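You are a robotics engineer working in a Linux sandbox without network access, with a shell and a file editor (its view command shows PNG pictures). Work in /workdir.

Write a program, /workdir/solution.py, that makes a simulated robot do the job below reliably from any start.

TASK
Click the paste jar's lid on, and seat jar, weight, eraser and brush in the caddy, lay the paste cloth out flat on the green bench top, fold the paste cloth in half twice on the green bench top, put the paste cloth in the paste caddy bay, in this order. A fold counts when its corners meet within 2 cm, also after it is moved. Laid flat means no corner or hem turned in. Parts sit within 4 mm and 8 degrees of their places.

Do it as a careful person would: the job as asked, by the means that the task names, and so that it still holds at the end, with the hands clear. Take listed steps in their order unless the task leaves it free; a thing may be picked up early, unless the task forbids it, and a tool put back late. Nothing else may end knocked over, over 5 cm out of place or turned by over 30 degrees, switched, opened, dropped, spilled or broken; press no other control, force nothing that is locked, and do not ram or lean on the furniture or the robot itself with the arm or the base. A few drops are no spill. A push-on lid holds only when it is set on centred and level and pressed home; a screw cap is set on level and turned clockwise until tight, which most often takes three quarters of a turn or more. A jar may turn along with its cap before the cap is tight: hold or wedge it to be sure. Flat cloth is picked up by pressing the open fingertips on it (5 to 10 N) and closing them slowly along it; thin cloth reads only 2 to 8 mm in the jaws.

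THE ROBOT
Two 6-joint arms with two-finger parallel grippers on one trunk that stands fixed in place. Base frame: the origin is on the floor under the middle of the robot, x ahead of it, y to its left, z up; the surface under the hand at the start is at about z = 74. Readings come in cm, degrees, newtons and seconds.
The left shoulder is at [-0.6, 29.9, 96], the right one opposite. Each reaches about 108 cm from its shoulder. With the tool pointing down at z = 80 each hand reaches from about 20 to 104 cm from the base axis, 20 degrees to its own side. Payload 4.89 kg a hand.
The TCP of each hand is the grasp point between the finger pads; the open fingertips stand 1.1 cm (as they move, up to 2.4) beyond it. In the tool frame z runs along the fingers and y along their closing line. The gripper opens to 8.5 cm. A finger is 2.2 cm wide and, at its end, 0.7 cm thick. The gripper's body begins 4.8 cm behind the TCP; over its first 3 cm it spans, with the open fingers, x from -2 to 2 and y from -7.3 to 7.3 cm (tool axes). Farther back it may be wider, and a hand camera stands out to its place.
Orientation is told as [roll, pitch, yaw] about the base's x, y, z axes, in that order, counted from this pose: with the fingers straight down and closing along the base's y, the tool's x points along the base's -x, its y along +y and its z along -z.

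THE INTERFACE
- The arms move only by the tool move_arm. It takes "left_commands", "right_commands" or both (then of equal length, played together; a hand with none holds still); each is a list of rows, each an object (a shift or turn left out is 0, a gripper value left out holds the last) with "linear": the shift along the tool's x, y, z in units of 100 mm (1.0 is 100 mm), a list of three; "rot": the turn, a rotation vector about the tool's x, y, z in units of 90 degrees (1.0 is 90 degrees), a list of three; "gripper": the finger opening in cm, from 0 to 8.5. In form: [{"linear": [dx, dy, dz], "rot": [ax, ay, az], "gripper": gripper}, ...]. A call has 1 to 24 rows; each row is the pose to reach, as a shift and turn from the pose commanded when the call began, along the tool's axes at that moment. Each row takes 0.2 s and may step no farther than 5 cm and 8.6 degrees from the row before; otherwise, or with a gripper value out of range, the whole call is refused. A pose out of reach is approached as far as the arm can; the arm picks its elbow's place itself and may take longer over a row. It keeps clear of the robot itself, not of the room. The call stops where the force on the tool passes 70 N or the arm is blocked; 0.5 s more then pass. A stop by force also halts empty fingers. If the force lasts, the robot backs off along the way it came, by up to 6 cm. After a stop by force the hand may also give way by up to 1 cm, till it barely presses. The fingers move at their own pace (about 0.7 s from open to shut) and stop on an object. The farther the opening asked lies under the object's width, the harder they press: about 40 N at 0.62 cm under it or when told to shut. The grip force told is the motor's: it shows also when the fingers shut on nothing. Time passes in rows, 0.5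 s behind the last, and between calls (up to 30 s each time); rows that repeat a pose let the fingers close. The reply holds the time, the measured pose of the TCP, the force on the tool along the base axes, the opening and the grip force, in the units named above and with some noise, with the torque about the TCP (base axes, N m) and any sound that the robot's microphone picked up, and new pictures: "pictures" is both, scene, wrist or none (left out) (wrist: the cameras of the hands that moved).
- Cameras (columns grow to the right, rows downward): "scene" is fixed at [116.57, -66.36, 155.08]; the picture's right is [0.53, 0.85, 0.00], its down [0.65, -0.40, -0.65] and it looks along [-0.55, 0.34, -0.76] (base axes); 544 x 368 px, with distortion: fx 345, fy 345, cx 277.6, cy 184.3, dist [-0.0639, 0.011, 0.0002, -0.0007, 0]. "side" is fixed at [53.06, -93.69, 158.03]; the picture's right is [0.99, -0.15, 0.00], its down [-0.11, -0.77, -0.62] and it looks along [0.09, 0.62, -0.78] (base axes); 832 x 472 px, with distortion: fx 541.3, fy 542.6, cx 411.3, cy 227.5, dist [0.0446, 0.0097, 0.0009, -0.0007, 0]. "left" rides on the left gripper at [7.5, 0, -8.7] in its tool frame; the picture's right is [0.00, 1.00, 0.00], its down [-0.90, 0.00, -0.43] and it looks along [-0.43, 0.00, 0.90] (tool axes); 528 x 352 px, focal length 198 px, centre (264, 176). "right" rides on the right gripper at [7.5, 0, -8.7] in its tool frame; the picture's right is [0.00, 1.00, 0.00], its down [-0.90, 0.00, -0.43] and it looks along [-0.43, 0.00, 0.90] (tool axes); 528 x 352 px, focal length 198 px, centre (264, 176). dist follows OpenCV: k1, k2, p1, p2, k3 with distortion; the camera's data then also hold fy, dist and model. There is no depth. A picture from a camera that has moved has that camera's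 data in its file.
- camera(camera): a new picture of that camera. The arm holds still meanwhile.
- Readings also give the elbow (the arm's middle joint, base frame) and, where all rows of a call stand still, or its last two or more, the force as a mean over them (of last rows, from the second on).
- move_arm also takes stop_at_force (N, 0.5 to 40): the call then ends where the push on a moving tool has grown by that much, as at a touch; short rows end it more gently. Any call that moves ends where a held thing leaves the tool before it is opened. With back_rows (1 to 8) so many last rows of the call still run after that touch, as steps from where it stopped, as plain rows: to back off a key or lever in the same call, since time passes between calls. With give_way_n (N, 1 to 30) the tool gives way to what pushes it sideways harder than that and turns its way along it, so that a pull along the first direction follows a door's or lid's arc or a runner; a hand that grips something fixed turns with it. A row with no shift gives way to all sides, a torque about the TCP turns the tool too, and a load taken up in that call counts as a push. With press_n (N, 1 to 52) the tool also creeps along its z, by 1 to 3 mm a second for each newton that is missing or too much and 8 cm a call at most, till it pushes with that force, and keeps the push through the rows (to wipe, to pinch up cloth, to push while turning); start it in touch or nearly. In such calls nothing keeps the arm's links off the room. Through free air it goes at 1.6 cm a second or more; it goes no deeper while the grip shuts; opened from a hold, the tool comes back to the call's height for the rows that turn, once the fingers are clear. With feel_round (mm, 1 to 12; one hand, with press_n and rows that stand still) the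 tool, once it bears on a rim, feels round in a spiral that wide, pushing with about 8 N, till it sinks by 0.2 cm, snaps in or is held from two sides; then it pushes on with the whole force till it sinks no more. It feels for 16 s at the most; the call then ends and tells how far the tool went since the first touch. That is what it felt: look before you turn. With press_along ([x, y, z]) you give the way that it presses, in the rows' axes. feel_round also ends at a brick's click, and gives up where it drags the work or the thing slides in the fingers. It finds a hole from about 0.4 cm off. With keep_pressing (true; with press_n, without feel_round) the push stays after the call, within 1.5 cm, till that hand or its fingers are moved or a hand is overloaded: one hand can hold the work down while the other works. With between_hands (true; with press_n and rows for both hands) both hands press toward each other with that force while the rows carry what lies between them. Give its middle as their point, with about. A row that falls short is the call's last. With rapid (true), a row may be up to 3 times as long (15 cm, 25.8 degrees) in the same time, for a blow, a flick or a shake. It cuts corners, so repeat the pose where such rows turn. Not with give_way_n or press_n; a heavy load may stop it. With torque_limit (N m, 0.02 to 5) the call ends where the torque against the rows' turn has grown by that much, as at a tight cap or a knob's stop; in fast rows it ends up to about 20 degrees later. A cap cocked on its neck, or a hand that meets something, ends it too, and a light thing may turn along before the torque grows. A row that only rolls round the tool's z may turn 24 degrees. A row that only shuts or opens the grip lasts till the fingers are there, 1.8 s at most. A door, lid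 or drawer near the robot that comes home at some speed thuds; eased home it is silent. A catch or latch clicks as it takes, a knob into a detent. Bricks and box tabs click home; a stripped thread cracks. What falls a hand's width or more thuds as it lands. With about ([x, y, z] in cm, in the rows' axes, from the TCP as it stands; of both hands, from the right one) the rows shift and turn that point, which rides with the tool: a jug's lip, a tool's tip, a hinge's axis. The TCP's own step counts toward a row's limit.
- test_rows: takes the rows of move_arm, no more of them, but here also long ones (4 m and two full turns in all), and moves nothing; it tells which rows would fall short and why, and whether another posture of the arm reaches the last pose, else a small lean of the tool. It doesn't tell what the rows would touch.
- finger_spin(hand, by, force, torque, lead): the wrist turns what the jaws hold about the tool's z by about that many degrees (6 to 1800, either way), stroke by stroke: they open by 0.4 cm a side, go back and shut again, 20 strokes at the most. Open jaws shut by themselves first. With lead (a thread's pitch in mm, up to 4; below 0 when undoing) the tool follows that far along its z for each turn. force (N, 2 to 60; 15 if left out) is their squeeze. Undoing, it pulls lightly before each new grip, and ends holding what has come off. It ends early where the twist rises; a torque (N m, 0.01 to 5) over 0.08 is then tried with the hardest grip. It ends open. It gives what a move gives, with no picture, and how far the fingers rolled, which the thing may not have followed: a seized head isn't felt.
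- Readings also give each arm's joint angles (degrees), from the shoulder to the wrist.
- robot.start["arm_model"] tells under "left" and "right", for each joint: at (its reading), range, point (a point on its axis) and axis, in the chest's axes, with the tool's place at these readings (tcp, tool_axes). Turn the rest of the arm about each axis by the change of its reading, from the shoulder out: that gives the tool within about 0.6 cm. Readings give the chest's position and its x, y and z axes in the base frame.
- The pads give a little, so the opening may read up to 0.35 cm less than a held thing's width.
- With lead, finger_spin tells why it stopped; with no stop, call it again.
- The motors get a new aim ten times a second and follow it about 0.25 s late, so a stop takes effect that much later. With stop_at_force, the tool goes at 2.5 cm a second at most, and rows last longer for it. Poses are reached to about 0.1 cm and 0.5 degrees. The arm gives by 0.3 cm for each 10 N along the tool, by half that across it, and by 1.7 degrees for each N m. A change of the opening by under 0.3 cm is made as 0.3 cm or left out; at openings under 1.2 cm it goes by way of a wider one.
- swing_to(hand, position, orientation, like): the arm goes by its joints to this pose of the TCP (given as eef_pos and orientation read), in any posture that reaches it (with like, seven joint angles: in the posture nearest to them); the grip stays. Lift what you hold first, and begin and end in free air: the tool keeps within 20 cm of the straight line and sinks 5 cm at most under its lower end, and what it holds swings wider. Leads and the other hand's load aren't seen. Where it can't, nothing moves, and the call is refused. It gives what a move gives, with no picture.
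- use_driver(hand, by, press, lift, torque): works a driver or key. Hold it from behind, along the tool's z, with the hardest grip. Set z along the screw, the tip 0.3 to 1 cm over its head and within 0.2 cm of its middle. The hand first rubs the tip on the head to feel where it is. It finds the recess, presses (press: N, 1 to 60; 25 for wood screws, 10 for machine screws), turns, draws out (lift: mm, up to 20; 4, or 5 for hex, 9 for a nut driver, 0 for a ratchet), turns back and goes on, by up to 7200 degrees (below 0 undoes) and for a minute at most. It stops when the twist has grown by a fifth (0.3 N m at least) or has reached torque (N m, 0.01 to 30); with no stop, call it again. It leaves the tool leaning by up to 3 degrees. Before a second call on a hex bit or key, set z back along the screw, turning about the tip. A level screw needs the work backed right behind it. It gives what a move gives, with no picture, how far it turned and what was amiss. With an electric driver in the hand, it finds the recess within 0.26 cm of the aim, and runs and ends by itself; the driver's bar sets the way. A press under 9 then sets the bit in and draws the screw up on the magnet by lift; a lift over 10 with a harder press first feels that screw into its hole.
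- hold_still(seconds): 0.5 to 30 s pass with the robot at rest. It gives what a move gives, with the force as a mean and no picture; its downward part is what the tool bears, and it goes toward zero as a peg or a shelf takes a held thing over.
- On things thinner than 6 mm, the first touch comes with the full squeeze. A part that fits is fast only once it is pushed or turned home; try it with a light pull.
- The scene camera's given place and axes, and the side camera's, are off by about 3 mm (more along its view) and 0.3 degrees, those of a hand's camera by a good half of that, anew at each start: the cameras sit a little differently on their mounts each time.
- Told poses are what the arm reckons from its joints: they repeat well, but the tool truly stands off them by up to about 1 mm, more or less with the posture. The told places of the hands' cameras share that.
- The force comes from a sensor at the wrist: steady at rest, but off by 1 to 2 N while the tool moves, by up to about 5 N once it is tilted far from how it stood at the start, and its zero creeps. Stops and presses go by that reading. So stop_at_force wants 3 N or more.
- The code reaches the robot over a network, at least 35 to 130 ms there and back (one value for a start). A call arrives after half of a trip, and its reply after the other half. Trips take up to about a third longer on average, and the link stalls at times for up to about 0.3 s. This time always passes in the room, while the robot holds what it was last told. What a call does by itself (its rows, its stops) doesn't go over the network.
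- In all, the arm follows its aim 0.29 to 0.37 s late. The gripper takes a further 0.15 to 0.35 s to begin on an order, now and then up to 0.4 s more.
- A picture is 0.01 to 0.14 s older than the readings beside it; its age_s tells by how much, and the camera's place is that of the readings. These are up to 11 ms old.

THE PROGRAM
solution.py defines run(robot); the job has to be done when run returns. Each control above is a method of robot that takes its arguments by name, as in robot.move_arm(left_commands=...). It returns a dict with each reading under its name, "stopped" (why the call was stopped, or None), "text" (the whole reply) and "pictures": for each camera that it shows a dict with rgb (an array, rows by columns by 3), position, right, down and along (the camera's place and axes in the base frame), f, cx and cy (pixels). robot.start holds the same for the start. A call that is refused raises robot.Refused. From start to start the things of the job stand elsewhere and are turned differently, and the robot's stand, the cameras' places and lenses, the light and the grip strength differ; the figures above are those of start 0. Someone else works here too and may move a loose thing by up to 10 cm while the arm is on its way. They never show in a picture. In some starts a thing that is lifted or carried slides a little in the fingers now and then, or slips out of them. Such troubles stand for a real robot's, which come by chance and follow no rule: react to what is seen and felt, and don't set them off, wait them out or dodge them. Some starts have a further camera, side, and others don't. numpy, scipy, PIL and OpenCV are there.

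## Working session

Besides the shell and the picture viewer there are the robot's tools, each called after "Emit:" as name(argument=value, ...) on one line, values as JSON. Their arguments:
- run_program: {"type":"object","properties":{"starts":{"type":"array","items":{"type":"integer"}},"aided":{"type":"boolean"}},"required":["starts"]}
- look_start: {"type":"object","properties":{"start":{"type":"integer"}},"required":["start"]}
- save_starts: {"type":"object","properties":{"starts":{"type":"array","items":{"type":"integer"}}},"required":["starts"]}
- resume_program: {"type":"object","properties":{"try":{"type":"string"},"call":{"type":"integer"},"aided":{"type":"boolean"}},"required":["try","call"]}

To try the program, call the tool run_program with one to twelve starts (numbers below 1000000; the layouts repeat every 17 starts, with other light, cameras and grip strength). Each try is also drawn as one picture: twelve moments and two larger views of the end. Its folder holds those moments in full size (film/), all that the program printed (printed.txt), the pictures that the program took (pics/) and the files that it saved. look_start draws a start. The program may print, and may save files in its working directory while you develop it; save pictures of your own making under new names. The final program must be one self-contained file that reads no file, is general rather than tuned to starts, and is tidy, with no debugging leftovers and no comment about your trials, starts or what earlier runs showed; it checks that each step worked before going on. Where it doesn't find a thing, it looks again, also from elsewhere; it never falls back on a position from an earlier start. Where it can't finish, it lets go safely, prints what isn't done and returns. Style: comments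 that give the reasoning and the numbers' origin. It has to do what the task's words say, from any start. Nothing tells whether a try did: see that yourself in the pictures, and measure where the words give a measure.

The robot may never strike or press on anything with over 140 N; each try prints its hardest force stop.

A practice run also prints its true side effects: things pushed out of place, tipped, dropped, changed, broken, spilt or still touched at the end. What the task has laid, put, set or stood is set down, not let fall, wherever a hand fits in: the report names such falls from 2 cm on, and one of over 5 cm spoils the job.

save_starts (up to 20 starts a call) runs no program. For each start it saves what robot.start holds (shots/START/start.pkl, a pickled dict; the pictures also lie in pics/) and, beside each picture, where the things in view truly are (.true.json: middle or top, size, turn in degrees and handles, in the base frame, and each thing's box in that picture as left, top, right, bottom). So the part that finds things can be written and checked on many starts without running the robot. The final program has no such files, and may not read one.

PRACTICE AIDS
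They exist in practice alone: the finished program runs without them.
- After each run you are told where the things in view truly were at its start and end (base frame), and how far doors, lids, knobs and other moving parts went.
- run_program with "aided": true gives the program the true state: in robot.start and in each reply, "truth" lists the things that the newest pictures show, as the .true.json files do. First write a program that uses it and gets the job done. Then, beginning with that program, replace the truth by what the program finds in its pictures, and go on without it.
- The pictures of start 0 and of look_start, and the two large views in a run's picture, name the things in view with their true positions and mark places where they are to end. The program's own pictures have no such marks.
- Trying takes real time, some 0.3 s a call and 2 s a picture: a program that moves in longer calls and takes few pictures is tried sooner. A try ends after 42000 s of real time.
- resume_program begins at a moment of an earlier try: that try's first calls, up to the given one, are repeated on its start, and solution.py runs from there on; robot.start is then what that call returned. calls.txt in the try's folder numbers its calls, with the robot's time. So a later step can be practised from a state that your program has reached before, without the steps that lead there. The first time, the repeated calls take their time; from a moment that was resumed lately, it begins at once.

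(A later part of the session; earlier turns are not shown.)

View /workdir/dev/m1.png

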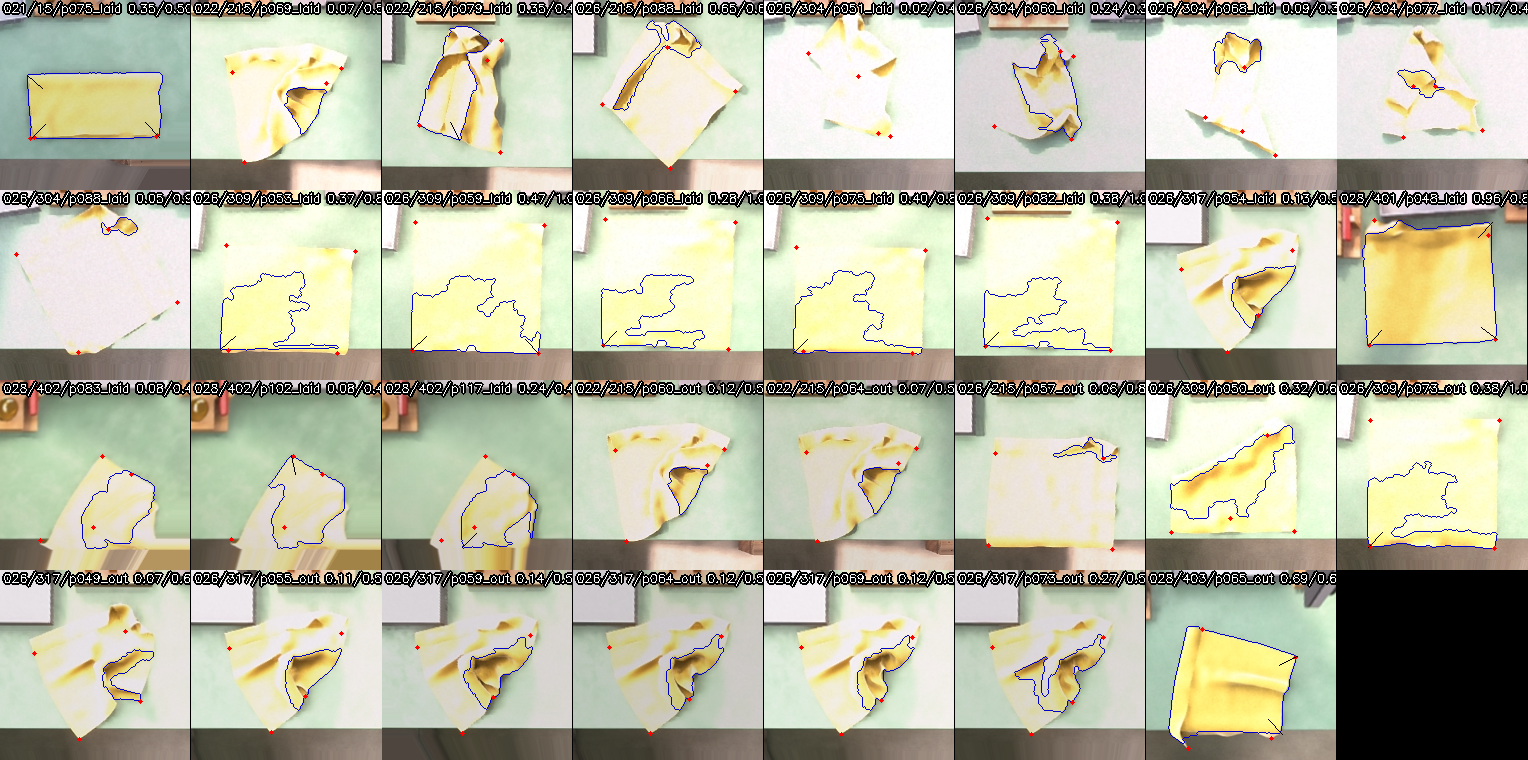

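```bash
cd /workdir; wc -l dev/src/*.py; ls runs | tail -5
```

```text
   62 dev/src/a_geom.py
  258 dev/src/b_rig.py
  142 dev/src/c_fit.py
  113 dev/src/c_view.py
  240 dev/src/d_parts.py
  172 dev/src/d_things.py
  519 dev/src/e_cloth.py
   99 dev/src/f_run.py
   55 dev/src/x_dev.py
 1660 total
028_start407
028_start408
028_start409
028_start410
028_start411
```

```bash
cd /workdir; diff dev/src/c_view.py /tmp/c_view_old.py; diff /tmp/c_view_old.py dev/src_v3/c_view.py | head -50; cat /tmp/c_view_old.py
```

```text
69a70,80
> def burnt_out(plan):
>     """Where red and green are both at the sensor's limit, and where blue is too. The limit falls
>     off toward a picture's rim, but the colours' ratio stays; sunlit bench is a little greener."""
>     smooth = ndimage.gaussian_filter(plan.rgb, (1.3, 1.3, 0))
>     share = smooth / np.percentile(smooth[plan.seen], 99.5, 0)
>     red, green, blue = np.moveaxis(share, -1, 0)
>     burnt = (red > 0.955) & (green > 0.93) & ((red > green - 0.012) | (smooth[..., 0] > 255))
>     burnt &= smooth[..., 0] > np.maximum(215, 0.96 * smooth[..., 1])
>     return burnt, burnt & (blue > green - 0.012) & (smooth[..., 2] > 0.93 * smooth[..., 1])
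> 
> 
71,74c82,84
<     """The cloth is yellow, but in strong light it pales to cream and white, as do the tray, the
<     wood and the sunlit bench. So sure patches of cloth and of other things are grown until they
<     meet at the sharpest edge between them. Cream is sure only on the free front of the bench,
<     and beyond the edge only light yellow is, as the floor may be brown."""
---
>     """The cloth is yellow, or burnt out in sunlight. Sure patches of cloth and of other things
>     are grown until they meet at the sharpest edge between them. Beyond the bench's edge only
>     light yellow is sure, as the floor may be brown or sunlit; pure white may be the tray."""
76d85
<     free = ((plan.x < 20) | (plan.x < 28) & (plan.y < -22.5)) & (not boxed)
78,81c87,89
<     pale = (light > 0) & ((red > 0.1) & (free | (blue < 0.1)) | (red > 0.02) & (red - blue > 0.15))
<     cream = pale & free & (plan.x > 0) & plan.seen
<     cream &= red - blue > max(0.2, 0.6 * np.percentile(np.append((red - blue)[cream], 0), 90))
<     core = ndimage.binary_erosion((yellow | cream) & plan.seen, iterations=3)
---
>     burnt, white = burnt_out(plan)
>     like = (yellow | burnt) & plan.seen
>     core = ndimage.binary_erosion(like & (yellow | ~white & (plan.x > 0) & (not boxed)), iterations=3)
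85,86c93,95
<     seeds = core + 2 * ~ndimage.binary_dilation((yellow | pale) & plan.seen, iterations=3) * ~core
<     seeds[(ndimage.distance_transform_edt(~core) > 3.3 * plan.scale) & ~free] = 2
---
>     pale = (red > 0.1) & (light > 0) & (blue < 0.1) & (plan.x > 0)
>     seeds = core + 2 * ~ndimage.binary_dilation(like | pale, iterations=3) * ~core
>     seeds[ndimage.distance_transform_edt(~core) > 3.3 * plan.scale] = 2
# ---------------------------------------------------------------- pictures

BENCH = 74.0    # height of the bench top, from the interface


def project(shot, points):
    """Pixel columns and rows of points, with OpenCV's lens model where the camera has one."""
    d = np.asarray(points, float) - shot["position"]
    depth = np.maximum(d @ shot["along"], 1e-3)
    x, y = d @ shot["right"] / depth, d @ shot["down"] / depth
    if shot.get("dist") is not None:
        k1, k2, p1, p2, k3 = shot["dist"]
        r = np.minimum(x * x + y * y, 4)
        gain = 1 + r * (k1 + r * (k2 + r * k3))
        x, y = (x * gain + 2 * p1 * x * y + p2 * (r + 2 * x * x),
                y * gain + 2 * p2 * x * y + p1 * (r + 2 * y * y))
    return np.stack([shot["f"] * x + shot["cx"], shot.get("fy", shot["f"]) * y + shot["cy"]], -1)


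def on_level(shot, pixels, z):
    """Where the rays through these pixels of a hand's camera meet the level z."""
    x, y = np.moveaxis((pixels - np.array([shot["cx"], shot["cy"]])) / shot["f"], -1, 0)
    rays = shot["along"] + x[..., None] * shot["right"] + y[..., None] * shot["down"]
    return shot["position"][:2] + rays[..., :2] * (z - shot["position"][2]) / np.minimum(rays[..., 2:], -1e-3)


def sample(image, pixels):
    rows = np.moveaxis(pixels[..., ::-1] - 0.5, -1, 0)
    return np.stack([ndimage.map_coordinates(image[..., c], rows, float, 1, "nearest")
                     for c in range(image.shape[2])], -1)


class Plan:
    """A picture redrawn as a map of the level plane z, within a box of the working frame."""

    def __init__(self, shot, low, high, z=BENCH, scale=5, rows=1000):
        self.low, self.scale = np.array(low, float), scale
        self.x, self.y = np.meshgrid(*[np.arange(a, b, 1 / scale) for a, b in zip(low, high)], indexing="ij")
        pixels = project(shot, np.stack([self.x, self.y, np.full_like(self.x, z)], -1))
        self.seen = np.all((pixels > 1) & (pixels < [shot["rgb"].shape[1] - 1, min(rows, len(shot["rgb"]) - 1)]), -1)
        self.rgb = sample(shot["rgb"], pixels) + 1

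    def outline(self, mask):
        rings = cv2.findContours(mask.astype(np.uint8), cv2.RETR_EXTERNAL, cv2.CHAIN_APPROX_NONE)[0]
        return max(rings, key=cv2.contourArea)[:, 0, ::-1] / self.scale + self.low


def tints(rgb):
    """Redness, blueness and brightness as logarithms, so that dim and bright light look alike."""
    log = np.log(rgb)
    return log[..., 0] - log[..., 1], log[..., 2] - log[..., 1], log[..., 1]


def tints_off_bench(rgb, seen=True):
    """The tints less the bench's own, which takes out the camera's colour cast. The bench is
    the greenest thing in view."""
    red, blue, light = tints(ndimage.gaussian_filter(rgb, (0.8, 0.8, 0)))
    seen = np.broadcast_to(seen, red.shape)
    lit = seen & (light > np.percentile(light[seen], 90) - 0.7)
    green = red + blue
    bench = lit & (red < np.percentile(red[lit & (green < np.percentile(green[lit], 60))], 10) + 0.06)
    return [t - np.median(t[bench]) for t in (red, blue, light)]


def largest(mask):
    labels, count = ndimage.label(mask)
    return ndimage.binary_fill_holes(labels == 1 + np.argmax(np.bincount(labels.ravel(), minlength=2)[1:]))


def burnt_out(plan):
    """Where red and green are both at the sensor's limit, and where blue is too. The limit falls
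    off toward a picture's rim, but the colours' ratio stays; sunlit bench is a little greener."""
    smooth = ndimage.gaussian_filter(plan.rgb, (1.3, 1.3, 0))
    share = smooth / np.percentile(smooth[plan.seen], 99.5, 0)
    red, green, blue = np.moveaxis(share, -1, 0)
    burnt = (red > 0.955) & (green > 0.93) & ((red > green - 0.012) | (smooth[..., 0] > 255))
    burnt &= smooth[..., 0] > np.maximum(215, 0.96 * smooth[..., 1])
    return burnt, burnt & (blue > green - 0.012) & (smooth[..., 2] > 0.93 * smooth[..., 1])


def cloth_mask(plan, boxed=False):
    """The cloth is yellow, or burnt out in sunlight. Sure patches of cloth and of other things
    are grown until they meet at the sharpest edge between them. Beyond the bench's edge only
    light yellow is sure, as the floor may be brown or sunlit; pure white may be the tray."""
    red, blue, light = tints_off_bench(plan.rgb, plan.seen)
    yellow = (red > 0.1) & (blue < -0.2 - 1.6 * np.maximum(red - 0.27, 0)) & (light > np.where(plan.x < 0.5, -0.7, -1.4))
    burnt, white = burnt_out(plan)
    like = (yellow | burnt) & plan.seen
    core = ndimage.binary_erosion(like & (yellow | ~white & (plan.x > 0) & (not boxed)), iterations=3)
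    core = ndimage.binary_fill_holes(core & largest(ndimage.binary_dilation(core, iterations=6)))
    if core.sum() < 4 * plan.scale ** 2:
        return core & False
    pale = (red > 0.1) & (light > 0) & (blue < 0.1) & (plan.x > 0)
    seeds = core + 2 * ~ndimage.binary_dilation(like | pale, iterations=3) * ~core
    seeds[ndimage.distance_transform_edt(~core) > 3.3 * plan.scale] = 2
    colours = np.clip(128 + np.stack([500 * red, 150 * blue, 100 * light], -1) - [60, 0, 0], 0, 255)
    grown = cv2.watershed(colours.astype(np.uint8), seeds.astype(np.int32))
    return largest(ndimage.binary_opening(grown != 2) & ndimage.binary_dilation(grown == 1))


def corners_of(outline, arm=4.5):
    """Places where an outline turns like a corner of the cloth: two straight hems at a right
    angle. Each comes as (flaw, point, bearing of the diagonal), the likeliest first."""
    way = np.append(0, np.cumsum(np.linalg.norm(np.diff(outline, axis=0), axis=1)))
    ring = np.stack([np.interp(np.arange(0, way[-1], 0.25), way, c) for c in outline.T], -1)
    steps, found = np.arange(3, round(4 * arm)), []
    for k, point in enumerate(ring):
        hems = [ring.take(k + way * steps, 0, mode="wrap") for way in (1, -1)]
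        fits = [np.linalg.svd(hem - hem.mean(0), full_matrices=False) for hem in hems]
        a, b = (fit[2][0] * np.sign(fit[2][0] @ (hem[-1] - hem[0])) for fit, hem in zip(fits, hems))
        angle = wrap(bearing(b) - bearing(a))
        if 55 < abs(angle) < 125:
            corner = hems[0].mean(0) + a * np.linalg.solve(np.stack([a, -b], 1), hems[1].mean(0) - hems[0].mean(0))[0]
            inside = cv2.pointPolygonTest(np.float32(ring), tuple(corner + 2 * (a + b)), False) > 0
            flaw = sum(fit[1][1] for fit in fits) + abs(abs(angle) - 90) / 25 + norm(corner - point)
            found += [(flaw, corner, bearing(a + b))] * inside
    best = []
    for corner in sorted(found, key=lambda corner: corner[0]):
        best += [corner] * all(norm(corner[1] - other[1]) > 3 for other in best)
    return best
```

```bash
cd /workdir; cp dev/src/c_view.py /tmp/c_view_exp.py; cp /tmp/c_view_old.py dev/src/c_view.py; cat dev/src/a_geom.py dev/src/b_rig.py
```

```text
import itertools
from dataclasses import dataclass
from typing import Callable

import cv2
import numpy as np
from scipy import ndimage
from scipy.optimize import least_squares
from scipy.spatial.transform import Rotation
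from scipy.stats import siegelslopes

# ---------------------------------------------------------------- geometry

DOWN = np.diag([-1.0, 1.0, -1.0])   # tool axes at orientation [0, 0, 0], from the interface


def wrap(a, period=360):
    return (a + period / 2) % period - period / 2


def bearing(v):
    return float(np.degrees(np.arctan2(v[1], v[0])))


def unit(a):
    return np.array([np.cos(np.radians(a)), np.sin(np.radians(a))])


def norm(v):
    return float(np.linalg.norm(v))


def at(xy, z):
    return np.array([xy[0], xy[1], z], float)


def spin(a):
    return Rotation.from_euler("z", a, degrees=True).as_matrix()


def turned(xy, a):
    return np.asarray(xy, float) @ spin(a)[:2, :2].T


def tool(yaw, lean=(0.0, 0.0)):
    """Tool axes. The jaws close along yaw + 90 and the camera sits at yaw + 180; lean is a
    level vector, in degrees, that tells where the fingers point off the vertical."""
    tip = Rotation.from_rotvec([lean[1], -lean[0], 0.0], degrees=True).as_matrix()
    return tip @ spin(yaw) @ DOWN


def yaw_and_lean(axes):
    z = axes[:, 2]
    off = norm(z[:2])
    lean = z[:2] / max(off, 1e-9) * np.degrees(np.arctan2(off, -z[2]))
    upright = (tool(0, lean) @ DOWN).T @ axes
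    return bearing(-upright[:, 0]), lean


def tip_length(opening):
    """How far the fingertips stand beyond the TCP: the jaws swing on links (felt on the bench)."""
    return float(np.interp(opening, [0, 3, 5, 7, 8.5], [2.4, 2.35, 2.15, 1.7, 1.1]))


# ---------------------------------------------------------------- the arms

OTHER = {"left": "right", "right": "left"}


class Trouble(Exception):
    """A step that could not be done; the message says which."""


class Rig:
    """The robot, commanded by absolute poses (TCP, tool axes) in a frame of the caller's choice."""

    # Lengths from robot.start["arm_model"]: TCP to wrist, the wrist's two offsets, and the
    # 81.7 cm of upper arm plus forearm, less a margin that keeps the elbow from locking.
    HAND, SIDE_OFFSET, WRIST_OFFSET, SPAN = 24.2, 13.4, 10.0, 80.3
    # The caddy stands at the bench's window end, and the window's handles stand out at the
    # height of a wrist. 16 cm left of the bay, a joint 12 cm thick is still 5 cm short of them.
    WINDOW = 16

    def __init__(self, robot):
        self.robot = robot
        self.last = dict(robot.start)
        self.origin, self.axes = np.zeros(3), np.eye(3)
        self.camera_errors = {}
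        self.snapped = False

    def reframe(self, origin, turn):
        """Shifts and turns the frame that all poses and pictures are told in."""
        self.origin, self.axes = self.origin + self.axes @ at(origin, 0), self.axes @ spin(turn)

    def local(self, point):
        return (np.asarray(point, float) - self.origin) @ self.axes

    def shoulder(self, hand):
        in_chest = np.array(self.robot.start["arm_model"][hand]["point"][0])
        return self.local(self.robot.start["chest position"] + in_chest @ self.robot.start["chest axes"])

    def pose(self, hand):
        turn = Rotation.from_euler("xyz", self.last[hand + "_orientation"], degrees=True)
        return self.local(self.last[hand + "_eef_pos"]), self.axes.T @ turn.as_matrix() @ DOWN

    def width(self, hand):
        return self.last[hand + "_grip_width"]

    def load(self, hand):
        """Force (N) and torque (N cm) on the tool."""
        return np.array([self.last[hand + "_contact_force"], 100 * np.array(self.last[hand + "_torque"])]) @ self.axes

    def call(self, control, **arguments):
        try:
            reply = getattr(self.robot, control)(**arguments)
        except self.robot.Refused as refusal:
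            raise Trouble(f"a move was refused ({refusal})") from refusal
        self.last.update(reply)
        self.snapped |= "snap" in reply["text"]
        return reply

    # -- reach

    def heading(self, hand, point, axes=DOWN):
        """Bearing of the arm's plane, which passes the wrist on the outer side."""
        wrist = point - self.HAND * axes[:, 2] - self.shoulder(hand)
        aside = np.degrees(np.arcsin(min(1.0, self.SIDE_OFFSET / norm(wrist[:2]))))
        return bearing(wrist) + (aside if hand == "left" else -aside)

    def wrist(self, hand, point, axes):
        """The three wrist joints, from the hand toward the forearm."""
        left = at(unit(self.heading(hand, point, axes) + 90), 0)
        link = np.cross(axes[:, 2], left)
        last = point - self.HAND * axes[:, 2]
        middle = last - self.WRIST_OFFSET * link / norm(link)
        return last, middle, middle + self.SIDE_OFFSET * left * (1 if hand == "left" else -1)

    def stretch(self, hand, point, axes):
        """The distance that upper arm and forearm must span for this pose."""
        return norm(self.wrist(hand, point, axes)[2] - self.shoulder(hand))

    def window_excess(self, hand, point, axes):
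        return max(0, max(joint[1] for joint in self.wrist(hand, point, axes)) - self.WINDOW)

    def roll(self, hand, point, axes):
        """The last joint's angle; it stops at 175 degrees either way."""
        return wrap(yaw_and_lean(axes)[0] - self.heading(hand, point, axes))

    def nearer(self, place):
        return min(OTHER, key=lambda hand: norm(self.shoulder(hand)[:2] - place[:2]))

    def gap(self, poses):
        """The least distance between the middle lines of the two hands and wrists."""
        lines = []
        for hand, (point, axes) in poses.items():
            joints = [point + axes @ [4, 0, -8.7], point - 4.8 * axes[:, 2], *self.wrist(hand, point, axes)]
            lines.append(np.concatenate([np.linspace(a, b, 8) for a, b in zip(joints, joints[1:])]))
        return np.linalg.norm(lines[0][:, None] - lines[1], axis=-1).min()

    def outward(self, hand, point):
        return bearing(np.asarray(point)[:2] - self.shoulder(hand)[:2])

    def level_jaws(self, hand, tip, yaw, opening):
        """A pose with the fingertips at tip. It leans for reach only about the closing line, so
        that both tips stay equally low. 1.1 cm is half a finger's width."""
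        way = unit(yaw) * np.sign(unit(yaw) @ unit(self.outward(hand, tip)))
        for size in range(0, 46, 2):
            axes = tool(yaw, size * way)
            point = tip - tip_length(opening) * axes[:, 2] + [0, 0, 1.1 * abs(axes[2, 0])]
            if self.stretch(hand, point, axes) < self.SPAN:
                break
        return point, axes

    def reaching(self, hand, target, yaw, lean=(0, 0), offset=(0, 0, 0)):
        """The pose that brings the point offset of the tool to target. It leans further where
        the arm would run out of reach or come near the window."""
        lean = np.array(lean, float)
        for _ in range(25):
            axes = tool(yaw, lean)
            point = target - axes @ offset
            if self.stretch(hand, point, axes) > self.SPAN:
                lean += 2 * unit(self.outward(hand, target))
            elif self.window_excess(hand, point, axes):
                lean += [0, 2]
            else:
                break
        return point, axes

    def facing(self, hand, point, line):
        """Of the two yaws along this line, the one with the camera on the robot's side."""
        ahead = self.heading(hand, at(point, 80))
        return ahead + wrap(line - ahead, 180)

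    # -- motion

    def _yaw_change(self, hand, start, end):
        """The way round that doesn't pass the last joint's stop."""
        return self.roll(hand, *end) - self.roll(hand, *start) + wrap(self.heading(hand, *end) - self.heading(hand, *start))

    def _leg(self, hand, start, end, count):
        """Poses from start to end. A turn on the way may swing the wrist out of reach, though
        both ends are within it; the way is then bent toward the shoulder."""
        (yaw, lean), (_, end_lean) = yaw_and_lean(start[1]), yaw_and_lean(end[1])
        swing = self._yaw_change(hand, start, end)
        beyond = max(0.7, self.stretch(hand, *start) - self.SPAN, self.stretch(hand, *end) - self.SPAN)
        return [self.within_reach(hand, start[0] + s * (end[0] - start[0]), tool(yaw + s * swing, lean + s * (end_lean - lean)), beyond)
                for s in np.arange(1, count) / count] + [end]

    def _sample(self, paths, step, turn):
        """Cuts the hands' ways into equally many poses, about step and turn apart at the most."""
        poses = {hand: [self.pose(hand)] for hand in paths}
        for goals in zip(*paths.values()):
            legs, count = {}, 1
            for hand, (point, axes) in zip(paths, goals):
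                start = poses[hand][-1]
                legs[hand] = start, (np.asarray(point, float), start[1] if axes is None else axes)
                tip = norm(yaw_and_lean(legs[hand][1][1])[1] - yaw_and_lean(start[1])[1])
                way = [start[0]] + [point for point, _ in self._leg(hand, *legs[hand], 8)]
                far = 8 * np.linalg.norm(np.diff(way, axis=0), axis=1).max()
                count = max(count, int(np.ceil(max(far / step, (abs(self._yaw_change(hand, *legs[hand])) + tip) / turn))))
            for hand in paths:
                poses[hand] += self._leg(hand, *legs[hand], count)
        return {hand: way[1:] for hand, way in poses.items()}

    def _rows(self, hand, poses, grip=None):
        here, frame = self.pose(hand)
        return [{"linear": ((point - here) @ frame / 10).tolist(),
                 "rot": (Rotation.from_matrix(frame.T @ axes).as_rotvec(degrees=True) / 90).tolist(),
                 **({} if grip is None else {"gripper": float(grip)})} for point, axes in poses]

    def can(self, paths):
        """Whether the robot finds these paths within its joints' range and clear of itself."""
        rows = {hand + "_commands": self._rows(hand, poses) for hand, poses in self._sample(paths, 100, 50).items()}
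        verdict = self.robot.test_rows(**rows)["text"]
        self.why = verdict  #D
        return "fall short" not in verdict

    def move(self, paths, step=4.2, turn=7.5, grip=None, **options):
        """Moves each hand of paths through its list of (point, axes or None to keep them). A call
        ends after a quarter turn, as rotation vectors beyond that make steps seem longer."""
        poses = self._sample(paths, step, turn)
        while all(poses.values()):
            rows = {hand: self._rows(hand, way[:24], grip) for hand, way in poses.items()}
            count = min(next((k for k, row in enumerate(own) if norm(row["rot"]) > 1), 24) for own in rows.values())
            reply = self.call("move_arm", **{hand + "_commands": own[:count] for hand, own in rows.items()}, **options)
            if reply["stopped"]:
                if "stop_at_force" in options:
                    break
                raise Trouble(reply["stopped"].split(";")[0])
            for hand, way in poses.items():
                if "short by" in reply["text"] and norm(self.pose(hand)[0] - way[:count][-1][0]) > 1:
                    raise Trouble(f"the {hand} hand could not get where it was needed")
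                del way[:count]
        return reply

    def go(self, hand, *path, **options):
        return self.move({hand: path}, **options)

    def shift(self, hand, by, **options):
        return self.go(hand, (self.pose(hand)[0] + by, None), **options)

    def grip(self, hands, opening, **options):
        """Two rows that stand still, so that the fingers arrive."""
        for hand in [hands] if isinstance(hands, str) else hands:
            options[hand + "_commands"] = [{"gripper": float(opening)}] * 2
        return self.call("move_arm", **options)

    def press(self, hand, force, rows=3, grip=None, **options):
        """Presses straight down, however the tool leans."""
        options[hand + "_commands"] = [{} if grip is None else {"gripper": grip}] * rows
        return self.call("move_arm", press_n=force, press_along=(-self.pose(hand)[1][2]).tolist(), **options)

    def travel(self, hand, point, axes, clear, **options):
        """Goes up to the height clear, across, and down to the pose."""
        here, now = self.pose(hand)
        path = [self.within_reach(hand, at(here, clear), now)] if here[2] < clear - 0.5 else []
        if point[2] < clear - 0.5:
            path.append(self.within_reach(hand, at(point, clear), axes))
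        return self.go(hand, *path, (point, axes), **options)

    def within_reach(self, hand, point, axes, beyond=0):
        """The pose, drawn toward the shoulder as far as need be."""
        point = np.array(point, float)
        while self.stretch(hand, point, axes) > self.SPAN + beyond:
            point[:2] -= 0.1 * unit(self.outward(hand, point))
        return point, axes

    def rise(self, hands, by, **options):
        """Up, and back toward the shoulder where the arm would run out of reach."""
        return self.move({hand: [self.within_reach(hand, self.pose(hand)[0] + [0, 0, by], self.pose(hand)[1])]
                          for hand in ([hands] if isinstance(hands, str) else hands)}, **options)

    def park(self, hand):
        """Drawn back and 26 cm up, 25 degrees to the hand's own side of the work."""
        away = self.outward(hand, (12, -50)) + (25 if hand == "left" else -25)
        point = at(self.shoulder(hand)[:2] + 40 * unit(away), 100)
        if norm(point - self.pose(hand)[0]) > 2:
            self.travel(hand, point, tool(self.heading(hand, point)), 92)

    # -- pictures

    def look(self, hand, target, distance, axes=None, grip=8.5):
        """A picture with the target in the middle of what the fingers leave clear. That is 0.15
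        off the tool's z as seen from the camera, which the interface has at [7.5, 0, -8.7]."""
        yaw, lean = (self.outward(hand, target), (0, 0)) if axes is None else yaw_and_lean(axes)
        point, axes = self.reaching(hand, target, yaw, lean, [7.5 - 0.15 * distance, 0, distance - 8.7])
        self.travel(hand, point, axes, 87, grip=grip)
        return self.picture(hand)

    def picture(self, camera):
        """The exposure lags behind a move, so a picture with burnt-out parts is taken once more."""
        shot = dict(self.call("camera", camera=camera)["pictures"][camera])
        if np.mean(shot["rgb"].min(-1) > 215) > 0.03:
            shot = dict(self.call("camera", camera=camera)["pictures"][camera])
        shot["position"] = self.local(shot["position"])
        for axis in ("right", "down", "along"):
            shot[axis] = np.asarray(shot[axis]) @ self.axes
        return remounted(shot, self.camera_errors.get(camera, np.zeros(6)))
```

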